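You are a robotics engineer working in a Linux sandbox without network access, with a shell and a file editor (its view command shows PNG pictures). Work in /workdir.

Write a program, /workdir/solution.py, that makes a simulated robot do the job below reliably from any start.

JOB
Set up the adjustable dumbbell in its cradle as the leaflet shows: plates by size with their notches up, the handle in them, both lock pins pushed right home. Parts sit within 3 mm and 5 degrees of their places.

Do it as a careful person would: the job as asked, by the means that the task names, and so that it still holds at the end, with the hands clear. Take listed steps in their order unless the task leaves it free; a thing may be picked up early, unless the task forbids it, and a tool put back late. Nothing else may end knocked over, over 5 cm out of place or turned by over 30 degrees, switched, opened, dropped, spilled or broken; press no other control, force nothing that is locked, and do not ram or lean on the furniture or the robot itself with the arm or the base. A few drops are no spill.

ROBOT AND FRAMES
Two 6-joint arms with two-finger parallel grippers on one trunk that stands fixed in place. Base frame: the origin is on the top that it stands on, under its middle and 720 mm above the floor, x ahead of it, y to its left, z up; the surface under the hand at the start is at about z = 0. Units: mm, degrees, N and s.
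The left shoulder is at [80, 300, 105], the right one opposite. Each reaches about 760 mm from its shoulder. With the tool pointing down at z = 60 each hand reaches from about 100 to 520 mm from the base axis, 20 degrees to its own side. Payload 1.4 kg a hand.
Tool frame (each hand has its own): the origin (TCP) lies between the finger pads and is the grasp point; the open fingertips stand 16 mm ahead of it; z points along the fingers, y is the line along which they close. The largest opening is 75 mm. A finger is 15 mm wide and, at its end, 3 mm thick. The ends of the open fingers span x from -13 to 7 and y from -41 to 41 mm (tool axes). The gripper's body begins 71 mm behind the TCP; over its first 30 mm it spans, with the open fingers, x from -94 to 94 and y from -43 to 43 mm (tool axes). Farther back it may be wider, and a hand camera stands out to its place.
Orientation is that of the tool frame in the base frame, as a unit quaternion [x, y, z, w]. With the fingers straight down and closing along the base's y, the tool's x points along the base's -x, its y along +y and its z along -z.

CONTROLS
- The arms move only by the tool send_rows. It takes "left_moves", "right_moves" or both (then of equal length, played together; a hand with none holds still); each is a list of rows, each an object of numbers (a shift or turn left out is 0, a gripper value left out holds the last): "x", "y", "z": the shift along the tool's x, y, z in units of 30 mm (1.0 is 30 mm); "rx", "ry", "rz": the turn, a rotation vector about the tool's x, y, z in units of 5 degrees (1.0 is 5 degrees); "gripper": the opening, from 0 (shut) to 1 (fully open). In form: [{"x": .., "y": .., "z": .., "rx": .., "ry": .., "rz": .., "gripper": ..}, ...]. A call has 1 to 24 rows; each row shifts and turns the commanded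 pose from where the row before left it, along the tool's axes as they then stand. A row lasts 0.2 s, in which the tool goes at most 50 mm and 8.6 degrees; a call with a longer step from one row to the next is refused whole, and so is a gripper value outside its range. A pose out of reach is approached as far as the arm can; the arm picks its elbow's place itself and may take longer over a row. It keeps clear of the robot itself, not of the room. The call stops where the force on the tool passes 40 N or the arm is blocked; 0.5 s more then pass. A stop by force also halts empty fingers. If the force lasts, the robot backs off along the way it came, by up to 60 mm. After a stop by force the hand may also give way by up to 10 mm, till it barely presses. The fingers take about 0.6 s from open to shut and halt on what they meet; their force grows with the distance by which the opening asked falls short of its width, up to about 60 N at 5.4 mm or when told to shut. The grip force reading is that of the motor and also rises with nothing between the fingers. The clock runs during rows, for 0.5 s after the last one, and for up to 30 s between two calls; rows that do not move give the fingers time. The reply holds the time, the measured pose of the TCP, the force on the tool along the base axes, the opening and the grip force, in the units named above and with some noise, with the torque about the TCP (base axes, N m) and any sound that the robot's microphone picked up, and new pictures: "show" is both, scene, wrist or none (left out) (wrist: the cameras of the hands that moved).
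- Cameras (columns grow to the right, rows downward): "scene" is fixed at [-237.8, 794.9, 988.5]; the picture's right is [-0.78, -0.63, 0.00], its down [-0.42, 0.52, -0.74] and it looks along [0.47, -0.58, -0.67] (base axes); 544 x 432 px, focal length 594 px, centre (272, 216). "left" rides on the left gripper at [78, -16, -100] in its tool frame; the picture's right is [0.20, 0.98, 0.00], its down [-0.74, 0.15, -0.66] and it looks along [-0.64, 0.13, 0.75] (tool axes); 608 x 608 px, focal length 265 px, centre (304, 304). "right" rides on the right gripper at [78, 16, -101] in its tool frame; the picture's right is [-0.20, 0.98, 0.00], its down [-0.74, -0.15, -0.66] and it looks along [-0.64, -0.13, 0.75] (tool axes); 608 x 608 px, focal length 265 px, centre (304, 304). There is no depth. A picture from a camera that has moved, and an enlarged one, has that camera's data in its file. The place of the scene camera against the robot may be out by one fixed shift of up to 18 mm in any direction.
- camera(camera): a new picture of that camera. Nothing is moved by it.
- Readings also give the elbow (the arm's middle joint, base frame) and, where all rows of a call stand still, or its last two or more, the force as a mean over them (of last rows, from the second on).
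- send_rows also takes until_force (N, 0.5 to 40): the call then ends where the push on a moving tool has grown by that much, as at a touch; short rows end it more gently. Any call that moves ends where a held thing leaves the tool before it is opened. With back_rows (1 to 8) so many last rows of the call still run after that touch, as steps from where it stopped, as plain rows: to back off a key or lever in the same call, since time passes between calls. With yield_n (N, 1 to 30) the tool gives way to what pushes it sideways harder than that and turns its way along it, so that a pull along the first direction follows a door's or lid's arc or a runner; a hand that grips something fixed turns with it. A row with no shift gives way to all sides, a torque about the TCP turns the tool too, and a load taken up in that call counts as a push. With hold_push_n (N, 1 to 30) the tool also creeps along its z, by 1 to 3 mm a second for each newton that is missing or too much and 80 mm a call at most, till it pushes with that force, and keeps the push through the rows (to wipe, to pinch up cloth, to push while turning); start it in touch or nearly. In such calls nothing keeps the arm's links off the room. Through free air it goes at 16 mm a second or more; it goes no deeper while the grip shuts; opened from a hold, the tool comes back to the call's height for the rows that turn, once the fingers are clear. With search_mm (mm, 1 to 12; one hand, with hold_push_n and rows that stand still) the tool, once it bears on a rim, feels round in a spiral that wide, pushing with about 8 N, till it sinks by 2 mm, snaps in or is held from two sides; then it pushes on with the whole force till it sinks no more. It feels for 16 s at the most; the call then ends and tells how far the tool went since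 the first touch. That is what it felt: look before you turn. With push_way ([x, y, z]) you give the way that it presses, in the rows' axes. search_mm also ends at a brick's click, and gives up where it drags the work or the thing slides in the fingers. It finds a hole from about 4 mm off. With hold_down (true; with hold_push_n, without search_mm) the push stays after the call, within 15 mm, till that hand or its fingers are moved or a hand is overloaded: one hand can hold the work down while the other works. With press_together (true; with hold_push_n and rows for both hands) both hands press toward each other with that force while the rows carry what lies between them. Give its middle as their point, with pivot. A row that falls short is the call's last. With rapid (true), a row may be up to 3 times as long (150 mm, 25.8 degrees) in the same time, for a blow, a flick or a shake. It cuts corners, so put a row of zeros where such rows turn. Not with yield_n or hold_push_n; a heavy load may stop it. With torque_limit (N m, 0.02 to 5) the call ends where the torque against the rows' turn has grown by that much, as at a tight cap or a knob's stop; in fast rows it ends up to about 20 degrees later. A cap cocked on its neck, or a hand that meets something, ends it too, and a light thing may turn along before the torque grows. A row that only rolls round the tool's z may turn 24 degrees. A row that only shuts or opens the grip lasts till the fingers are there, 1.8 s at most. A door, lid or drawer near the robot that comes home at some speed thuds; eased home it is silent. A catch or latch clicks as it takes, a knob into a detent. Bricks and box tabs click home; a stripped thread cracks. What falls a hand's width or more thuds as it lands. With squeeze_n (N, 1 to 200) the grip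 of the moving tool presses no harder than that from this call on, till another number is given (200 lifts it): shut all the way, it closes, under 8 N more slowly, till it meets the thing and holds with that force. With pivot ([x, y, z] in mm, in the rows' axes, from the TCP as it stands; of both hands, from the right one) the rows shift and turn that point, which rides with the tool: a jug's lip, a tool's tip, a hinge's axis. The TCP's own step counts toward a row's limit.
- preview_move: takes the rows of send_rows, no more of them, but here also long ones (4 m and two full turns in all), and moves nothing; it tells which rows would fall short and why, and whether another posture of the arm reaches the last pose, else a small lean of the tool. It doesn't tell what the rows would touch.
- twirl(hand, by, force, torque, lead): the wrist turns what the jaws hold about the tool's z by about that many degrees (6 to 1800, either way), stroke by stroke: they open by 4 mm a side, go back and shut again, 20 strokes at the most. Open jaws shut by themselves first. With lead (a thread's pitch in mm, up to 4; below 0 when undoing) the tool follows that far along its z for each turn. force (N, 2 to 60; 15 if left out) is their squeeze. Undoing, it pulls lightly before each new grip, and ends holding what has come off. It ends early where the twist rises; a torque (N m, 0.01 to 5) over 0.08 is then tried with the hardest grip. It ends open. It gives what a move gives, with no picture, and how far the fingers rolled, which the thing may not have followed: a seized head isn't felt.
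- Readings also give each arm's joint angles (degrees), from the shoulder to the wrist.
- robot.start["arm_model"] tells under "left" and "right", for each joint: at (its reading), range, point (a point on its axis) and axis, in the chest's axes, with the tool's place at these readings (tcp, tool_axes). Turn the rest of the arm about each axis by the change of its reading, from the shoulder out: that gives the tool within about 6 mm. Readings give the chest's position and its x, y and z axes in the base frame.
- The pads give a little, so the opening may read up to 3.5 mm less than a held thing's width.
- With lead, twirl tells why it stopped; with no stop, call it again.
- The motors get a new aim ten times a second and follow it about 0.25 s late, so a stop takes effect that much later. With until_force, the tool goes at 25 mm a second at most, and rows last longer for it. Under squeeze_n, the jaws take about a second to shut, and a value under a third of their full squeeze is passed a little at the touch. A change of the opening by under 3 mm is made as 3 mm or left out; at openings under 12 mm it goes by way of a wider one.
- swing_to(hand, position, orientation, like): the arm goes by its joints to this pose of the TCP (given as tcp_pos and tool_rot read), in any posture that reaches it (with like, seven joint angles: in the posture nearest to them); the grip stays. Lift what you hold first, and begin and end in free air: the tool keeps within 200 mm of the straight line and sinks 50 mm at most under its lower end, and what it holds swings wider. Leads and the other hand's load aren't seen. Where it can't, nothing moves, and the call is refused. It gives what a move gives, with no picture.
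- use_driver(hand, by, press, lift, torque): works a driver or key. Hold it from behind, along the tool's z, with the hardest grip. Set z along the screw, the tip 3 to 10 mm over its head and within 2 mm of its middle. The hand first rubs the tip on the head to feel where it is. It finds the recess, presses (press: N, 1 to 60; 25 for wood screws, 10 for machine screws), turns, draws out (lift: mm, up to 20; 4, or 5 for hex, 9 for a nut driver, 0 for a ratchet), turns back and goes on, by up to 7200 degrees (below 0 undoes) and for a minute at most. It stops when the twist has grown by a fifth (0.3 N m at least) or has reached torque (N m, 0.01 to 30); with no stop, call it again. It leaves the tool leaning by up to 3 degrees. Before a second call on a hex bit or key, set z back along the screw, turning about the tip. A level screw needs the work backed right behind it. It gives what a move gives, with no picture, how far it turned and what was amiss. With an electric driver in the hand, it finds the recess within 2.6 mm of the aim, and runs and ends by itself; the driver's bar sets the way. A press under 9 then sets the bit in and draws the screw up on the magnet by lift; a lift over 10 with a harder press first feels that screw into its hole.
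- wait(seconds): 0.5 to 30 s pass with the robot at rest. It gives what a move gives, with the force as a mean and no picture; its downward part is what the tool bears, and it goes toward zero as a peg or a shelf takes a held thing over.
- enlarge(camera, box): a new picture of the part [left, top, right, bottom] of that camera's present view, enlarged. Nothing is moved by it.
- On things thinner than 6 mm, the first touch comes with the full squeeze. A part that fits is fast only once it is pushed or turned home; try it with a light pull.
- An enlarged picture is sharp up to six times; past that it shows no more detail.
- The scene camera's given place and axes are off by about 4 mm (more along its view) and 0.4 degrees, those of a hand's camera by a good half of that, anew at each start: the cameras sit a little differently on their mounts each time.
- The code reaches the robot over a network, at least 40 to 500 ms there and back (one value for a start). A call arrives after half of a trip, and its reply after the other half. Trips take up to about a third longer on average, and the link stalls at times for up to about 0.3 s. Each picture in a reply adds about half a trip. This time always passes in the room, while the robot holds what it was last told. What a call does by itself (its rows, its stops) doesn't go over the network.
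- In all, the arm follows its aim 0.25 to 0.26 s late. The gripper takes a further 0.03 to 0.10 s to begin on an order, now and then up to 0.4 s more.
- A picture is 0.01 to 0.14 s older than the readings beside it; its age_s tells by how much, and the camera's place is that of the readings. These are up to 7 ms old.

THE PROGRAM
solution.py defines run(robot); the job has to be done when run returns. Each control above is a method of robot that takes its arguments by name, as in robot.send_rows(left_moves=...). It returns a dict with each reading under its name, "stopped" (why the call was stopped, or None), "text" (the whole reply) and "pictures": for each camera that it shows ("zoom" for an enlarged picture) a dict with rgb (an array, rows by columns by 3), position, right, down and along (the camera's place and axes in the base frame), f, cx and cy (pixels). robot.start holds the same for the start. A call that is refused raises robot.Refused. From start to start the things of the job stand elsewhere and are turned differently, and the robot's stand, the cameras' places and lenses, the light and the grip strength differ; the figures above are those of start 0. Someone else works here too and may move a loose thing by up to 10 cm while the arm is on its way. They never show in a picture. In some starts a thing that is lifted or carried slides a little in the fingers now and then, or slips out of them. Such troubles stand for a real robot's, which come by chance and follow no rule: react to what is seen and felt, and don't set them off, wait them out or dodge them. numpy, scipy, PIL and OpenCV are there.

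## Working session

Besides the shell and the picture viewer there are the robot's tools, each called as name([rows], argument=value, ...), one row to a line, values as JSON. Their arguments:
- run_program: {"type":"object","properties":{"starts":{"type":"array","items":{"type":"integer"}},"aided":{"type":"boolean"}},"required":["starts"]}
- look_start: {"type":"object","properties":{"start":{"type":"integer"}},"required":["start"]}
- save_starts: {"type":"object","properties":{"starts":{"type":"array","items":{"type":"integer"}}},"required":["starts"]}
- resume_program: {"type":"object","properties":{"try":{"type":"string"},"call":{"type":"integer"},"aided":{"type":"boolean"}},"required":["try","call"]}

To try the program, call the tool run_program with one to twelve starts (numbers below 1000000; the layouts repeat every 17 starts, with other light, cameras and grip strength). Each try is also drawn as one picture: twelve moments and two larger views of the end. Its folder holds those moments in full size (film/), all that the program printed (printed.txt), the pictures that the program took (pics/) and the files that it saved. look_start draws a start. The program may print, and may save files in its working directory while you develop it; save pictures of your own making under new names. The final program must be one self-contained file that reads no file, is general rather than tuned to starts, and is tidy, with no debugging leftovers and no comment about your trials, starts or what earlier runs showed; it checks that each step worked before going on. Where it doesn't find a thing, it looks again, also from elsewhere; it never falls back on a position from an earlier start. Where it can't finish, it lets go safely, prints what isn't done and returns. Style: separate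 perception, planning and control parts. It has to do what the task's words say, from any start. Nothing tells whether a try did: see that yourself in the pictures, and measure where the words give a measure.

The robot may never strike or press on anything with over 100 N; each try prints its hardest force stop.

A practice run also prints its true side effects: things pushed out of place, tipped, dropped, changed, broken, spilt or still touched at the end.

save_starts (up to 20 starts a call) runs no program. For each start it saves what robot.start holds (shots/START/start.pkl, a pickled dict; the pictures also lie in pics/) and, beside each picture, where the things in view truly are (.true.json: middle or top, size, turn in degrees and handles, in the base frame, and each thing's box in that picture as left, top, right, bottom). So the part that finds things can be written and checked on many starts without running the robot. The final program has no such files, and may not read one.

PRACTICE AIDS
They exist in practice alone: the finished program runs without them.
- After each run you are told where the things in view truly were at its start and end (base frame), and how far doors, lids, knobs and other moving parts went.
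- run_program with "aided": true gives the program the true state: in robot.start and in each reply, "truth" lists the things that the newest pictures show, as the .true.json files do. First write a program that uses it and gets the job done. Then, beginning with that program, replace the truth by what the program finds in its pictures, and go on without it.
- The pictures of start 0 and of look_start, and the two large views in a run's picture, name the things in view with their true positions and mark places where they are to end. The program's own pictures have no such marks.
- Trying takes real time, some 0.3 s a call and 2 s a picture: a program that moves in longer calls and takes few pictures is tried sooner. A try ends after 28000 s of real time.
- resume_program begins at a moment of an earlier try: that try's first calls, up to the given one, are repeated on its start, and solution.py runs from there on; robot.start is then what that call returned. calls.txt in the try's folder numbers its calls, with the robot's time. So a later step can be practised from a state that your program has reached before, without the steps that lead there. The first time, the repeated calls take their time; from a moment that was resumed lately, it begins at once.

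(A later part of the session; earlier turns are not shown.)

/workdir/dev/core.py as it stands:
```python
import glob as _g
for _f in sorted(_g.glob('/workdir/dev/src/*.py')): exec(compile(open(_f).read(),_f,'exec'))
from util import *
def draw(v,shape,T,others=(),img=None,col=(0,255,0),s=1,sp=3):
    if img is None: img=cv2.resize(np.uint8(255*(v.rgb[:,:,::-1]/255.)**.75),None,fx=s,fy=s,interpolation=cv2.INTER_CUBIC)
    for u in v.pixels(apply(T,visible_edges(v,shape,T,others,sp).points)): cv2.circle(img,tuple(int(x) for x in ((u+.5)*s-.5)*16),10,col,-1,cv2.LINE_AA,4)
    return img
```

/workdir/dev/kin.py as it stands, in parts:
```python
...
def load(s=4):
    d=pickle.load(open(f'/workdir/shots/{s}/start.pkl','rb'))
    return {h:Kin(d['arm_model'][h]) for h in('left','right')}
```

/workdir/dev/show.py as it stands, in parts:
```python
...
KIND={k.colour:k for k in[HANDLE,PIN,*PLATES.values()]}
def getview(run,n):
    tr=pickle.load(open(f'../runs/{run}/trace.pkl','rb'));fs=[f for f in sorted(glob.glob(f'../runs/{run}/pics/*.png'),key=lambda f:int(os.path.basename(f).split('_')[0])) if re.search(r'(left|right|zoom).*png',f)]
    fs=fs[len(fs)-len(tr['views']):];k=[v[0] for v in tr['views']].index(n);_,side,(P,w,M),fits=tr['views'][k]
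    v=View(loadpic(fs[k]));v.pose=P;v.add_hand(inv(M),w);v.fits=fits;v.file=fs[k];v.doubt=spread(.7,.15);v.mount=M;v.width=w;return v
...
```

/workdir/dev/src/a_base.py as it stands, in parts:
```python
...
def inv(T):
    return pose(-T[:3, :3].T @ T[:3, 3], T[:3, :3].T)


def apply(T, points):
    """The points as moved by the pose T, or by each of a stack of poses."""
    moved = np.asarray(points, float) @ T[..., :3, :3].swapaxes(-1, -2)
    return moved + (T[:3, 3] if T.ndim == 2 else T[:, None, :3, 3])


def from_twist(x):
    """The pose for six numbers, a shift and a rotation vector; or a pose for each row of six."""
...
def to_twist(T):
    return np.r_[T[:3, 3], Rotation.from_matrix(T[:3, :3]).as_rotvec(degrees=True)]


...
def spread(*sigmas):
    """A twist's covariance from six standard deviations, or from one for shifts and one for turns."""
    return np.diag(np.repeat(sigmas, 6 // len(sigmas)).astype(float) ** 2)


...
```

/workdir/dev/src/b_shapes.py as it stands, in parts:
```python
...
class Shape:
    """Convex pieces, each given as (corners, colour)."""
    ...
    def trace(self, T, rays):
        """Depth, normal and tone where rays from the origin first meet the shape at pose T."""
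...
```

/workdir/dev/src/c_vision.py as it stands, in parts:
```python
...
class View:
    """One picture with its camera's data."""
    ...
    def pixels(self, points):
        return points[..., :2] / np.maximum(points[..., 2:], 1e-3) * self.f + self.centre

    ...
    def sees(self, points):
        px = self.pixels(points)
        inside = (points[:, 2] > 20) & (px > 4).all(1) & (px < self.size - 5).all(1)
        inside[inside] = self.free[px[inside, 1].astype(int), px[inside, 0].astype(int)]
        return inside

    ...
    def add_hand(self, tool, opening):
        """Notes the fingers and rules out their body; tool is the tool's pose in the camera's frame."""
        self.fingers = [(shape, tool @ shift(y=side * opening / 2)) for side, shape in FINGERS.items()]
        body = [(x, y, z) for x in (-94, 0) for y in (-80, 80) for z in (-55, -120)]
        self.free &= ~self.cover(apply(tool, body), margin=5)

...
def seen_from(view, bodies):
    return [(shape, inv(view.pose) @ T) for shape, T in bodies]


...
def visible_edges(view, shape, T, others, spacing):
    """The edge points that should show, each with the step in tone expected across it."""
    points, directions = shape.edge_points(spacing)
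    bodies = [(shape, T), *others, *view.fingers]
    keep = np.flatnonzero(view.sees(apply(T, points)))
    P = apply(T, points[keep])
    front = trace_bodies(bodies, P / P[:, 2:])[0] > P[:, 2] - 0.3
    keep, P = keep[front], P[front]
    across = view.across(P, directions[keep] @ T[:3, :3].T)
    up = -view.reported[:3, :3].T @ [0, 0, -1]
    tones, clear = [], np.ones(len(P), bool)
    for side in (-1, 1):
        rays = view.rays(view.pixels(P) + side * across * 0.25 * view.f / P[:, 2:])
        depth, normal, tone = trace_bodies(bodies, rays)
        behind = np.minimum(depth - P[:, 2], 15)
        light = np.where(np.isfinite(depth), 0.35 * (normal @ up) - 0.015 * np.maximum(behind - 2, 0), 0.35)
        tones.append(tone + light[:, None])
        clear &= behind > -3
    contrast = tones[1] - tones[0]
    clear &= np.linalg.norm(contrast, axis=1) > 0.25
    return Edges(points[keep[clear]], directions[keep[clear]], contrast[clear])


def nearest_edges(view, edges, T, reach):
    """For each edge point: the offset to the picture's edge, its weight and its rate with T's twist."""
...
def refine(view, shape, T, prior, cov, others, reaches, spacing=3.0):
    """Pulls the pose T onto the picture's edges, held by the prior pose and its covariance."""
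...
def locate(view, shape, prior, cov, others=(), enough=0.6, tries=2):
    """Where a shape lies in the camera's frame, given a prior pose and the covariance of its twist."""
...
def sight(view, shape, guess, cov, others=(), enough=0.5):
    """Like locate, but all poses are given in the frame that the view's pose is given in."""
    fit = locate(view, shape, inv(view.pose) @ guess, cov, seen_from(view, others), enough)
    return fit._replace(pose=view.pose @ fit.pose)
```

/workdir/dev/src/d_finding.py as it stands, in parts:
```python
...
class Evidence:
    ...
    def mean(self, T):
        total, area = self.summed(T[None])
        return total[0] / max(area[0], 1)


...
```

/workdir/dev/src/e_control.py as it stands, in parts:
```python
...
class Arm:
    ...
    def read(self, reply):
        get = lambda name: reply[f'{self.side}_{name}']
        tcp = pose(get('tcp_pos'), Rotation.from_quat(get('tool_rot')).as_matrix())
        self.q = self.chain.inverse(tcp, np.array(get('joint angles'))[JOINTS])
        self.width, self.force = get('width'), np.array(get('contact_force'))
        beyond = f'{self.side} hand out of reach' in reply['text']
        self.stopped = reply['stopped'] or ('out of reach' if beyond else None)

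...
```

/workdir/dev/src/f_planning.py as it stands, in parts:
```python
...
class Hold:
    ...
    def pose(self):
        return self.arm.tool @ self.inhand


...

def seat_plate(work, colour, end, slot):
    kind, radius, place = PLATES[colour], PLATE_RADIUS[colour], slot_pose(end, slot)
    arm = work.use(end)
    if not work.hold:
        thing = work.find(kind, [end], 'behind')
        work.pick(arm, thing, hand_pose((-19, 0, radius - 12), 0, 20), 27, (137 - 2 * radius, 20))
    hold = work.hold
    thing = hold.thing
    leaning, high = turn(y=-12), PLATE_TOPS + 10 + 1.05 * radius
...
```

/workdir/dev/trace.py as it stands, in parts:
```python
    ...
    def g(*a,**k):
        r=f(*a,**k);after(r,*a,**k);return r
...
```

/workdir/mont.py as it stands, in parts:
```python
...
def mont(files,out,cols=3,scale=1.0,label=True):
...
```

View /tmp/a.png

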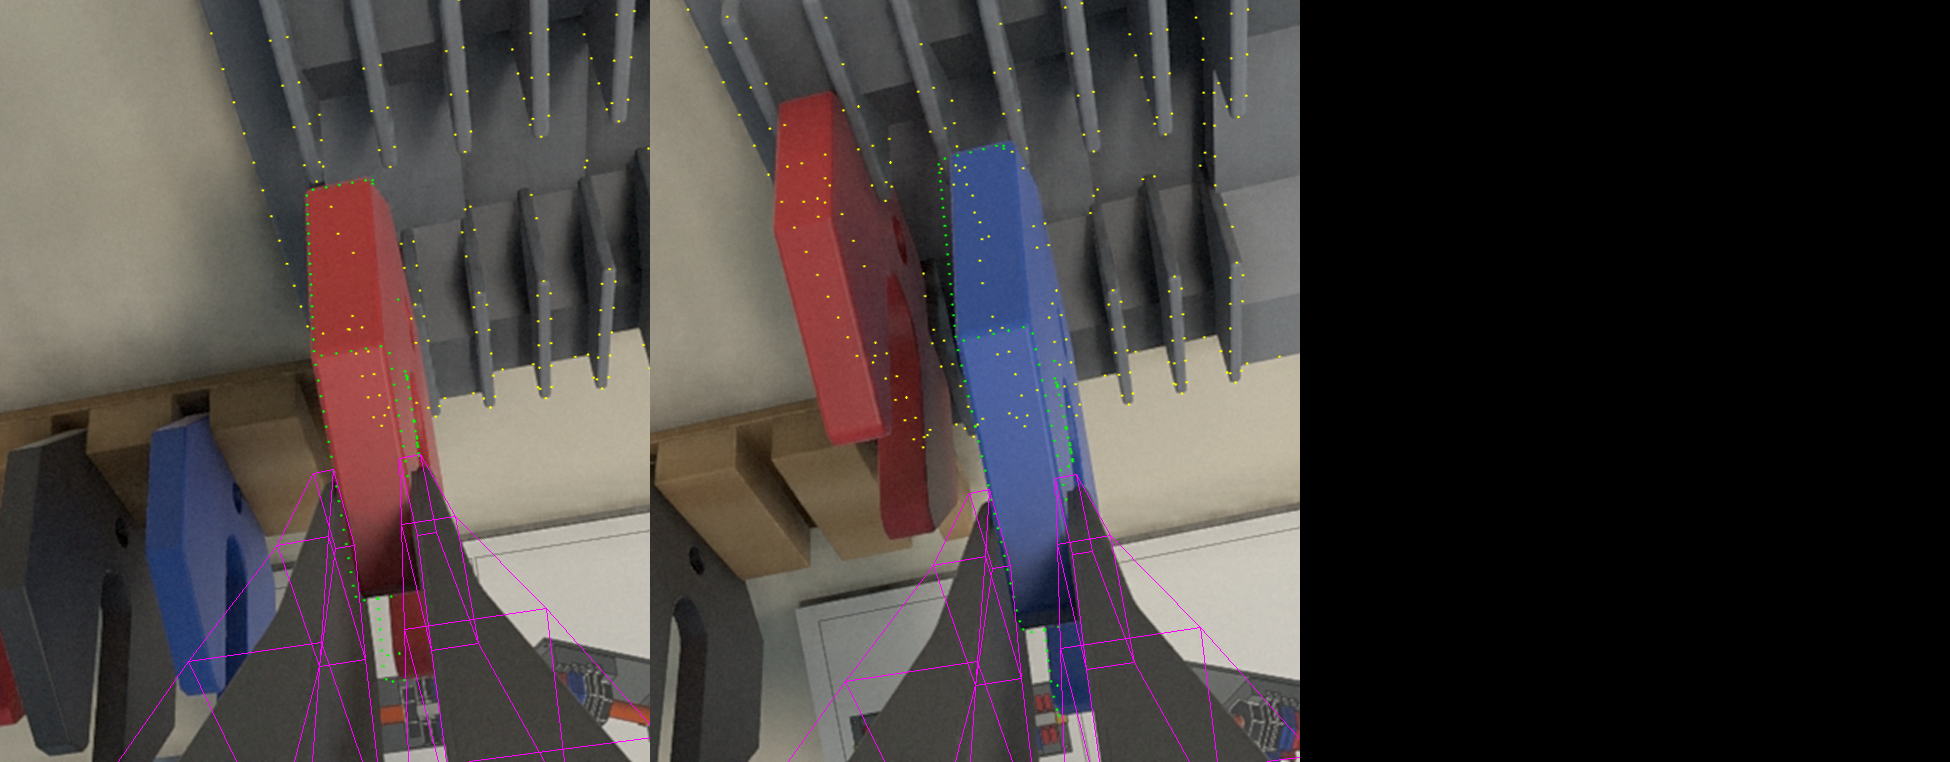

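```bash
cd /workdir/dev; export OMP_NUM_THREADS=1 OPENBLAS_NUM_THREADS=1; python3 - <<'P'
s=open('src/c_vision.py').read()
s=s.replace('''        behind = np.minimum(depth - P[:, 2], 15)
''','''        behind = np.minimum(depth - P[:, 2], 15)
        adjoining = np.abs(((rays * (P[:, 2] + behind)[:, None] - P) * normal).sum(1)) < 0.05
        behind[adjoining & np.isfinite(depth)] = 0
''')
open('src/c_vision.py','w').write(s)
P
cat >> show.py <<'P'
_TR={}
def truth_at(run,n):
    if run not in _TR: _TR[run]=pickle.load(open(f'../runs/{run}/calls.pkl','rb'))[0]
    t=[c for c in _TR[run] if c[0]==n][0][3]['truth'];return t['things'] if isinstance(t,dict) else t
def state_at(run,n):
    st=pickle.load(open(f'../runs/{run}/trace.pkl','rb'))['states'];k=max(k for k in st if k<n);return st[k][0],pickle.loads(st[k][1])
def resized(v,s):
    p=dict(rgb=cv2.resize(v.rgb,None,fx=s,fy=s,interpolation=cv2.INTER_AREA),position=v.reported[:3,3],right=v.reported[:3,0],down=v.reported[:3,1],along=v.reported[:3,2]);s=p['rgb'].shape[0]/v.rgb.shape[0]
    p.update(f=v.f*s,cx=(v.centre[0]+.5)*s,cy=(v.centre[1]+.5)*s);w=View(p);w.pose,w.doubt,w.fits=v.pose,v.doubt,v.fits;w.add_hand(inv(v.mount),v.width);return w
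P
cat > t_own.py <<'P'
from show import *
import time
for run,y0 in(('018_start28',-120),('018_start5',-20)):
    tr=pickle.load(open(f'../runs/{run}/trace.pkl','rb'));R={}
    for n,side,_,fits in tr['views'][:75]:
        if len(fits)!=1 or abs(fits[0][1][0,3])>10: continue
        key,d=state_at(run,n)
        if key[0]!='seat_plate' or (side=='left')!=(key[1][1]==1): continue
        c,T,_=fits[0];v0=getview(run,n);t=min((t for t in truth_at(run,n) if 'plate' in t['name']),key=lambda t:np.linalg.norm(np.subtract(t['centre'],[350,y0,0])-T[:3,3]));cr=Shape(d['pieces'])
        for s in(1,.6):
            v=resized(v0,s);t0=time.time();g=locate(v,cr,inv(v.pose),spread(1,.2),[(KIND[c].shape,inv(v.pose)@T)]);v.pose=inv(g.pose)
            f=sight(v,KIND[c].shape,T,spread(.8,2,.8,1.5,.7,1.5),[(cr,np.eye(4))],enough=.6);x=to_twist(f.pose);e=key[1][1]
            R.setdefault(s,[]).append([n,g.support,f.support,e*(t['centre'][1]-y0-x[1]),e*(t['yaw']+90-x[5]),t['tilt']-np.hypot(x[3],x[4]),time.time()-t0])
    for s,r in R.items():
        r=np.array(r);print(run,s,len(r),'mean',r[:,1:].mean(0),'sd',r[:,1:].std(0),'bad',r[(np.abs(r[:,3])>1)|(np.abs(r[:,4])>1.1),0])
P
python3 -W ignore t_own.py
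```

```text
018_start28 1 29 mean [ 0.53  0.38  0.32  0.18 -0.26  1.14] sd [0.12 0.06 0.93 0.94 0.62 0.37] bad [ 40.  45.  58.  65.  70.  83.  87.  92.  97. 117.]
018_start28 0.6 29 mean [ 0.58  0.41  0.33  0.1  -0.54  0.98] sd [0.1  0.07 1.12 1.01 0.81 0.34] bad [ 40.  65.  81.  83.  85.  87.  89.  92.  97. 114. 117. 133. 154. 156. 159.]
018_start5 1 32 mean [ 0.59  0.33 -0.45 -0.36  0.25  0.98] sd [0.1  0.07 1.11 1.01 1.29 0.33] bad [ 39.  42.  47.  63.  68.  89. 104. 106. 108. 115. 118. 134. 136. 138. 140. 143. 146. 152. 155. 160.]
018_start5 0.6 32 mean [ 0.64  0.4  -0.36 -0.43  0.06  0.75] sd [0.09 0.07 1.21 1.11 1.25 0.31] bad [ 39.  42.  47.  58.  63.  68.  79.  89. 108. 110. 112. 115. 123. 134. 138. 140. 143. 146. 152. 155. 160.]
```

```bash
cd /workdir/dev; export OMP_NUM_THREADS=1 OPENBLAS_NUM_THREADS=1; cat > /tmp/t.py <<'P'
import sys;sys.path.insert(0,'/workdir/dev')
from show import *
ims=[];run='018_start5'
for n in(108,138,89,63):
    key,d=state_at(run,n);v=getview(run,n);c,T,_=v.fits[-1];cr=Shape(d['pieces']);O=[(cr,np.eye(4))]
    f=sight(v,KIND[c].shape,T,spread(.8,2,.8,1.5,.7,1.5),O,enough=.6);s=1.5;im=cv2.resize(np.uint8(255*(v.rgb[:,:,::-1]/255.)**.7),None,fx=s,fy=s,interpolation=cv2.INTER_CUBIC)
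    Tc=inv(v.pose)@f.pose;E=visible_edges(v,KIND[c].shape,Tc,seen_from(v,O),2);o,w,_=nearest_edges(v,E,Tc,3);U=v.pixels(apply(Tc,E.points))
    for u,g in zip(U,w*np.exp(-(o/1.2)**2)): cv2.circle(im,tuple(int(x) for x in ((u+.5)*s-.5)*16),20,(0,255*float(g),255*float(1-g)) if g>.3 else (0,255,255),-1,cv2.LINE_AA,4)
    m=(U.mean(0)*s).astype(int);ims.append(im[max(m[1]-380,0):m[1]+400,m[0]-150:m[0]+150]);print(n,f.support,to_twist(f.pose),to_twist(T))
mont(ims,'/tmp/a.png',4)
P
python3 -W ignore /tmp/t.py
```

```text
108 0.3581169035698111 [   1.95 -152.16   91.56   -0.     -0.09    0.77] [   1.95 -153.55   91.52    0.36   -0.17   -1.05]
138 0.23440466840687607 [   1.07 -124.09   97.5    -0.18   -0.17    0.28] [   1.06 -124.26   97.51   -0.28   -0.16    0.04]
89 0.4953816526243295 [ 0.39 82.93 61.23 -0.91  0.64 -0.84] [ 0.37 82.96 61.33 -0.82  0.55 -0.83]
63 0.38447740096511535 [ 1.79 95.77 69.3  -0.21  0.42 -1.07] [ 1.75 95.84 69.34 -0.17  0.38 -0.97]
```

View /tmp/a.png

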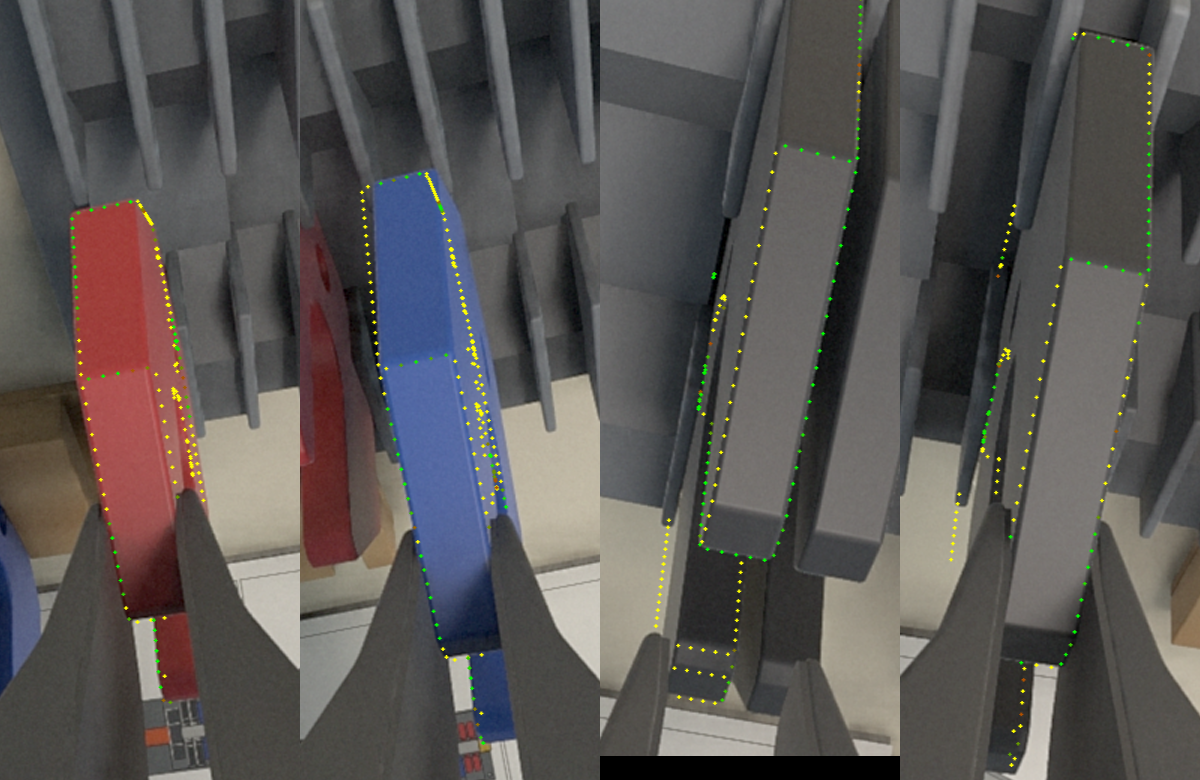

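```bash
cd /workdir/dev; export OMP_NUM_THREADS=1 OPENBLAS_NUM_THREADS=1; python3 - <<'P'
s=open('src/c_vision.py').read()
s=s.replace('''    keep = np.flatnonzero(view.sees(apply(T, points)))
''','''    P = apply(T, points)
    stretch = np.linalg.norm(np.cross(P, directions @ T[:3, :3].T), axis=1) / np.linalg.norm(P, axis=1)
    keep = np.flatnonzero(view.sees(P) & (np.arange(len(P)) * 0.618 % 1 < 1.2 * stretch))     # evenly in the picture
''')
open('src/c_vision.py','w').write(s)
P
cat > /tmp/t.py <<'P'
import sys;sys.path.insert(0,'/workdir/dev')
from show import *
ims=[];run='018_start5'
for n in(108,138,140,152):
    key,d=state_at(run,n);v=getview(run,n);c,T,_=v.fits[-1];cr=Shape(d['pieces']);O=[(cr,np.eye(4))];cov=spread(.8,2,.8,1.5,.7,1.5);sh=KIND[c].shape
    f0=sight(v,sh,T,cov,O,enough=.6);rng=np.random.default_rng(1);P=inv(v.pose)@T
    fs=[refine(v,sh,P@from_twist(rng.standard_normal(6)*[.8,2,.8,1.5,.7,1.5]),P,cov,seen_from(v,O),(12,10,7,5,3,2,2)) for k in range(12)];f=max(fs,key=lambda f:f.support);f=f._replace(pose=v.pose@f.pose)
    s=1.5;im=cv2.resize(np.uint8(255*(v.rgb[:,:,::-1]/255.)**.7),None,fx=s,fy=s,interpolation=cv2.INTER_CUBIC)
    Tc=inv(v.pose)@f.pose;E=visible_edges(v,KIND[c].shape,Tc,seen_from(v,O),2);o,w,_=nearest_edges(v,E,Tc,3);U=v.pixels(apply(Tc,E.points))
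    for u,g in zip(U,w*np.exp(-(o/1.2)**2)): cv2.circle(im,tuple(int(x) for x in ((u+.5)*s-.5)*16),20,(0,255*float(g),255*float(1-g)) if g>.3 else (0,255,255),-1,cv2.LINE_AA,4)
    m=(U.mean(0)*s).astype(int);ims.append(im[max(m[1]-330,0):m[1]+350,m[0]-130:m[0]+130]);print(n,'%.2f'%f0.support,to_twist(f0.pose),'%.2f'%f.support,to_twist(f.pose),np.array([f.support for f in fs]))
mont(ims,'/tmp/a.png',4)
P
python3 -W ignore /tmp/t.py
```

```text
108 0.37 [   1.92 -152.17   91.55   -0.02   -0.07    0.77] 0.38 [   1.93 -152.17   91.55   -0.02   -0.08    0.76] [0.28 0.38 0.31 0.2  0.26 0.3  0.3  0.29 0.37 0.3  0.38 0.3 ]
138 0.27 [   1.08 -124.12   97.5    -0.26   -0.18    0.36] 0.47 [   1.03 -126.86   97.48   -1.24   -0.14   -2.26] [0.27 0.26 0.26 0.26 0.46 0.24 0.29 0.47 0.26 0.47 0.32 0.28]
140 0.29 [  -0.16 -125.08   94.51    0.21   -0.23    0.52] 0.55 [  -0.2  -127.76   94.5    -0.55   -0.24   -2.34] [0.15 0.28 0.28 0.28 0.55 0.24 0.35 0.55 0.12 0.28 0.29 0.29]
152 0.27 [  -1.48 -125.37   91.74    1.07   -1.59    0.22] 0.31 [  -1.62 -128.77   91.56    0.62   -1.63   -2.18] [0.15 0.28 0.25 0.25 0.31 0.24 0.27 0.25 0.2  0.25 0.13 0.3 ]
```

View /tmp/a.png

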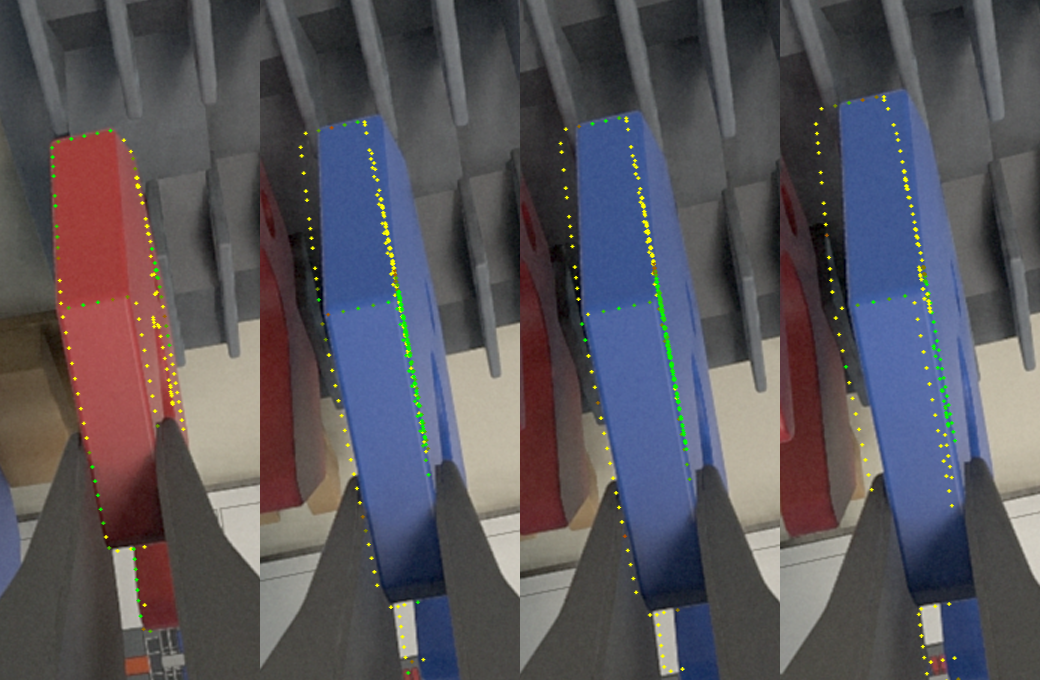

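```bash
cd /workdir/dev; wc -l src/*.py *.py *.sh; cat src/a_base.py src/b_shapes.py
```

```text
    83 src/a_base.py
   181 src/b_shapes.py
   216 src/c_vision.py
   143 src/d_finding.py
   259 src/e_control.py
   438 src/f_planning.py
    21 an3.py
    11 an3b.py
    49 an3c.py
    18 an3d.py
    23 an4.py
     1 cfg.py
    10 cls.py
    24 common.py
     7 core.py
    50 cr1.py
    56 cradle_cal.py
    38 dbg.py
    22 e1.py
    21 e10.py
    32 e2.py
    19 e3.py
    43 e4.py
    79 e5.py
    58 e6.py
    43 e7.py
    51 e8.py
    18 e9.py
    18 fing.py
    28 kin.py
    17 pinfit.py
    18 pinfit2.py
    18 reach.py
    28 rect.py
    25 show.py
    23 sv.py
     8 t1.py
    24 t_col.py
     8 t_cr.py
    15 t_find.py
    15 t_own.py
    81 trace.py
    10 util.py
    86 vis0.py
     4 x_order.py
    44 xlib.py
    10 build.sh
     3 mk.sh
  2497 total
"""Sets up the adjustable dumbbell in its cradle: plates by size, the handle, both lock pins.

The file has four parts: the shapes of the things, perception (fitting those shapes to the
hand cameras' pictures), control (arms with soft, rubbing joints) and planning (the job's steps).
Lengths are in mm, angles in degrees, and a pose is a 4x4 matrix.
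"""
from collections import namedtuple
from functools import cached_property

import cv2
import numpy as np
from scipy.spatial import ConvexHull
from scipy.spatial.transform import Rotation

RAD = np.pi / 180


def pose(p=(0, 0, 0), R=None):
    T = np.eye(4)
    T[:3, 3] = p
    if R is not None:
        T[:3, :3] = R
    return T


def turn(x=0.0, y=0.0, z=0.0):
    """The pose that only turns, by a rotation vector."""
    return pose(R=Rotation.from_rotvec([x, y, z], degrees=True).as_matrix())


def shift(x=0.0, y=0.0, z=0.0):
    return pose((x, y, z))


def inv(T):
    return pose(-T[:3, :3].T @ T[:3, 3], T[:3, :3].T)


def apply(T, points):
    """The points as moved by the pose T, or by each of a stack of poses."""
    moved = np.asarray(points, float) @ T[..., :3, :3].swapaxes(-1, -2)
    return moved + (T[:3, 3] if T.ndim == 2 else T[:, None, :3, 3])


def from_twist(x):
    """The pose for six numbers, a shift and a rotation vector; or a pose for each row of six."""
    x = np.asarray(x, float)
    T = np.zeros(x.shape[:-1] + (4, 4))
    T[..., :3, :3] = Rotation.from_rotvec(x[..., 3:] * RAD).as_matrix()
    T[..., :3, 3], T[..., 3, 3] = x[..., :3], 1
    return T


def to_twist(T):
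    return np.r_[T[:3, 3], Rotation.from_matrix(T[:3, :3]).as_rotvec(degrees=True)]


def adjoint(T):
    """Carries a small twist from the frame T to the frame that T is given in."""
    R = T[:3, :3]
    return np.block([[R, np.cross(T[:3, 3], R.T).T * RAD], [np.zeros((3, 3)), R]])


def spread(*sigmas):
    """A twist's covariance from six standard deviations, or from one for shifts and one for turns."""
    return np.diag(np.repeat(sigmas, 6 // len(sigmas)).astype(float) ** 2)


def carried(T, cov):
    return adjoint(T) @ cov @ adjoint(T).T


def heading(T):
    """The turn about the vertical that brings the base's y axis to the y axis of T."""
    return np.degrees(np.arctan2(-T[0, 1], T[1, 1]))


def levelled(T):
    return shift(*T[:3, 3]) @ turn(z=heading(T))


def wrapped(angle, period=360):
    return (angle + period / 2) % period - period / 2
# ---------------------------------------------------------------------------------------------
# Shapes. Each thing is a set of prisms along its own y axis, with z up.
# ---------------------------------------------------------------------------------------------

COLOURS = dict(table=(165, 165, 150), grey=(90, 95, 105), red=(140, 35, 40), blue=(30, 50, 125),
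               black=(42, 42, 42), steel=(105, 115, 120), orange=(170, 65, 20),
               yellow=(170, 145, 15), wood=(105, 75, 45))
PLATE_RADIUS = dict(red=40.0, blue=46.0, black=52.0)      # in the leaflet's order
PLATE_THICKNESS = 10.0
NOTCH_HALF = 12.0
AXIS_HEIGHT = 62.0
DIVIDER_TOP = 45.4
FIRST_DIVIDER, SLOT_PITCH = 76.9, 13.8
SLOTS = dict(red=(5, 4), blue=(3, 2), black=(1, 0))       # counted from the middle outward
COLLAR_RADIUS = 40.0
HOLE_DROP, HOLE_RADIUS = 26.0, 4.8
PIN_LENGTH, KNOB_LENGTH, KNOB_RADIUS = 96.0, 22.0, 11.9
FINGERTIP = 16.0
FINGER_SECTIONS = [(16, -7, 3), (0, -16, 7), (-20, -30, 16), (-40, -55, 24), (-58, -85, 28)]   # z, far x, thickness


class Shape:
    """Convex pieces, each given as (corners, colour)."""

    def __init__(self, pieces):
        self.pieces = pieces
        planes, starts, ends = [], [], []
        for corners, _ in pieces:
            faces = ConvexHull(corners).equations
            faces = faces[[k for k, face in enumerate(faces) if not np.isclose(faces[:k], face).all(1).any()]]
            lies_on = (np.abs(corners @ faces[:, :3].T + faces[:, 3]) < 1e-4).astype(int)
            a, b = np.nonzero(np.triu(lies_on @ lies_on.T >= 2, 1))
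            planes.append(faces)
            starts.append(corners[a])
            ends.append(corners[b])
        counts = [len(faces) for faces in planes]
        self.normals, self.offsets = np.vstack(planes)[:, :3], -np.vstack(planes)[:, 3]
        self.first, self.piece_of = np.cumsum(counts) - counts, np.repeat(np.arange(len(counts)), counts)
        self.starts, self.ends = np.vstack(starts), np.vstack(ends)
        self.tones = np.log([COLOURS[colour] for _, colour in pieces])
        corners = np.vstack([corners for corners, _ in pieces])
        self.middle = (corners.min(0) + corners.max(0)) / 2
        self.radius = np.linalg.norm(corners - self.middle, axis=1).max()

    def joined(self, other, T):
        """This shape with another one fixed to it at pose T."""
        return Shape(self.pieces + [(apply(T, corners), colour) for corners, colour in other.pieces])

    def edge_points(self, spacing):
        """Points along all edges, and the edges' directions there."""
        span = self.ends - self.starts
        length = np.linalg.norm(span, axis=1)
        count = np.maximum(1, (length / spacing).astype(int))
        edge = np.repeat(np.arange(len(count)), count)
        part = (np.arange(len(edge)) - np.repeat(np.cumsum(count) - count, count) + 0.5) / count[edge]
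        return self.starts[edge] + span[edge] * part[:, None], (span / length[:, None])[edge]

    @cached_property
    def inner_points(self):
        """Points spread through the pieces, and their colours."""
        rng = np.random.default_rng(0)
        areas = np.cumsum([ConvexHull(corners).area for corners, _ in self.pieces])
        chosen = [self.pieces[k] for k in np.searchsorted(areas, np.linspace(0.01, 0.99, 60) * areas[-1])]
        points = [rng.dirichlet(np.full(len(corners), 1.5 / len(corners))) @ corners for corners, _ in chosen]
        return np.array(points), np.array([colour for _, colour in chosen])

    def trace(self, T, rays):
        """Depth, normal and tone where rays from the origin first meet the shape at pose T."""
        normals = self.normals @ T[:3, :3].T
        slope = (rays @ normals.T).astype(np.float32)
        slope[np.abs(slope) < 1e-9] = 1e-9
        t = (self.offsets + normals @ T[:3, 3]).astype(np.float32) / slope
        entering = np.where(slope < 0, t, -np.inf)
        near = np.maximum.reduceat(entering, self.first, 1)
        far = np.minimum.reduceat(np.where(slope > 0, t, np.inf), self.first, 1)
        near = np.where((near < far) & (near > 0), near, np.inf)
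        piece = near.argmin(1)
        face = np.where(self.piece_of == piece[:, None], entering, -np.inf).argmax(1)
        return near.min(1), normals[face], self.tones[piece]


def prisms_shape(prisms):
    """A shape of prisms along y, each given as (corners in x and z, y from, y to, colour)."""
    return Shape([(np.array([(x, y, z) for x, z in corners for y in (y0, y1)], float), colour)
                  for corners, y0, y1, colour in prisms])


def rectangle(x0, x1, z0, z1):
    return [(x0, z0), (x1, z0), (x1, z1), (x0, z1)]


def polygon(radius, sides):
    """A regular polygon that stands on a flat; the radius is that of its flats."""
    a = (np.arange(sides) + 0.5) * 2 * np.pi / sides
    return np.c_[np.sin(a), np.cos(a)] * radius / np.cos(np.pi / sides)


def cradle_shape():
    """The origin is on the bench, under the cradle's middle."""
    half, base = 55.5, 7.2
    prisms = [(rectangle(-59.1, 59.1, 0, base), -177.4, 177.4, 'grey')]
    seats = [(COLLAR_RADIUS, 52, 76.9), (52, 76.9, 104.5), (46, 104.5, 132.1), (40, 132.1, 161.1)]
    for end in (-1, 1):
        for radius, y0, y1 in seats:
            floor, flat = AXIS_HEIGHT - radius, 0.425 * radius
            prisms.append((rectangle(-half, half, base, floor), end * y0, end * y1, 'grey'))
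            for side in (-1, 1):
                cheek = [(flat, floor), (half, floor), (half, floor + 18), (flat + 18, floor + 18)]
                prisms.append((np.array(cheek) * [side, 1], end * y0, end * y1, 'grey'))
        for k in range(7):
            y = end * (FIRST_DIVIDER + k * SLOT_PITCH)
            for side in (-1, 1):
                wall = rectangle(side * 17.15, side * half, base, DIVIDER_TOP)
                prisms.append((wall, y - 1.4, y + 1.4, 'grey'))
    return prisms_shape(prisms)


def plate_shape(colour):
    """An octagon with its notch up; the origin is its middle."""
    r, n, h = PLATE_RADIUS[colour], NOTCH_HALF, PLATE_THICKNESS / 2
    a = r * np.tan(np.pi / 8)
    prong = np.array([(n, -r), (a, -r), (r, -a), (r, a), (a, r), (n + 2, r), (n, r - 3)])
    throat = np.array([(0, -r), (n, -r), (n, -3), (8.5, -8.5), (0, -n)])
    parts = [(part * [side, 1], -h, h, colour) for side in (-1, 1)
             for part in (prong, throat[[0, 1, 3, 4]], throat[[1, 2, 3]])]
    return prisms_shape(parts + [(polygon(HOLE_RADIUS, 8) - [0, HOLE_DROP], -h - 0.05, h + 0.05, 'black')])


def handle_shape():
    """The origin is the middle of the grip."""
    prisms = [(polygon(14, 20), -55, 55, 'orange')]
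    for end in (-1, 1):
        prisms += [(polygon(COLLAR_RADIUS, 8), end * 55, end * 75, 'black'),
                   (polygon(10, 20), end * 75, end * 162, 'steel')]
    return prisms_shape(prisms)


def lathed(rings, sides):
    """The corners of a round piece along y, from rings given as (y, radius)."""
    return np.array([(x, y, z) for y, radius in rings for x, z in polygon(radius, sides)])


def pin_shape():
    """The origin is where the shaft leaves the knob; the shaft points along -y."""
    knob = [(0, KNOB_RADIUS - 1), (1, KNOB_RADIUS), (KNOB_LENGTH - 1, KNOB_RADIUS), (KNOB_LENGTH, KNOB_RADIUS - 1)]
    shaft = [(-PIN_LENGTH, 1.6), (5 - PIN_LENGTH, 4), (0, 4)]
    return Shape([(lathed(knob, 20), 'yellow'), (lathed(shaft, 12), 'steel')])


def finger_shape(side):
    """In the tool's frame, with the jaws shut."""
    sections = [[(x, side * y, z) for x in (far, 7) for y in (0, thick)] for z, far, thick in FINGER_SECTIONS]
    return Shape([(np.array(a + b, float), 'black') for a, b in zip(sections, sections[1:])])


FINGERS = {side: finger_shape(side) for side in (-1, 1)}

CRADLE_BLOCKS = prisms_shape([(rectangle(-59.1, 59.1, 0, 7.2), -177.4, 177.4, 'grey'),
                              (rectangle(-55.5, 55.5, 0, 44), -161, -52, 'grey'),
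                              (rectangle(-55.5, 55.5, 0, 44), 52, 161, 'grey')])


class Kind:
    """A kind of thing. Height is that of its origin at rest; after a turn by period it looks the same."""

    def __init__(self, name, shape, colour, height, period, grip_width=0.0, weight=0.0, blocks=None):
        self.name, self.shape, self.colour, self.height, self.period = name, shape, colour, height, period
        self.grip_width, self.weight = grip_width, weight
        self.blocks = blocks or shape       # a plainer shape with the same outline


def plate_kind(colour, radius):
    shape = plate_shape(colour)
    return Kind(f'{colour} plate', shape, colour, radius + 5, 180, PLATE_THICKNESS, 2.6 * (radius / 40) ** 2,
                Shape(shape.pieces[:-1]))


CRADLE = Kind('cradle', cradle_shape(), 'grey', 0.0, 180, blocks=CRADLE_BLOCKS)
HANDLE = Kind('handle', handle_shape(), 'orange', COLLAR_RADIUS, 180, 28.0, 6.5)
PIN = Kind('lock pin', pin_shape(), 'yellow', 12.0, 360, 2 * KNOB_RADIUS)
PLATES = {colour: plate_kind(colour, radius) for colour, radius in PLATE_RADIUS.items()}
```

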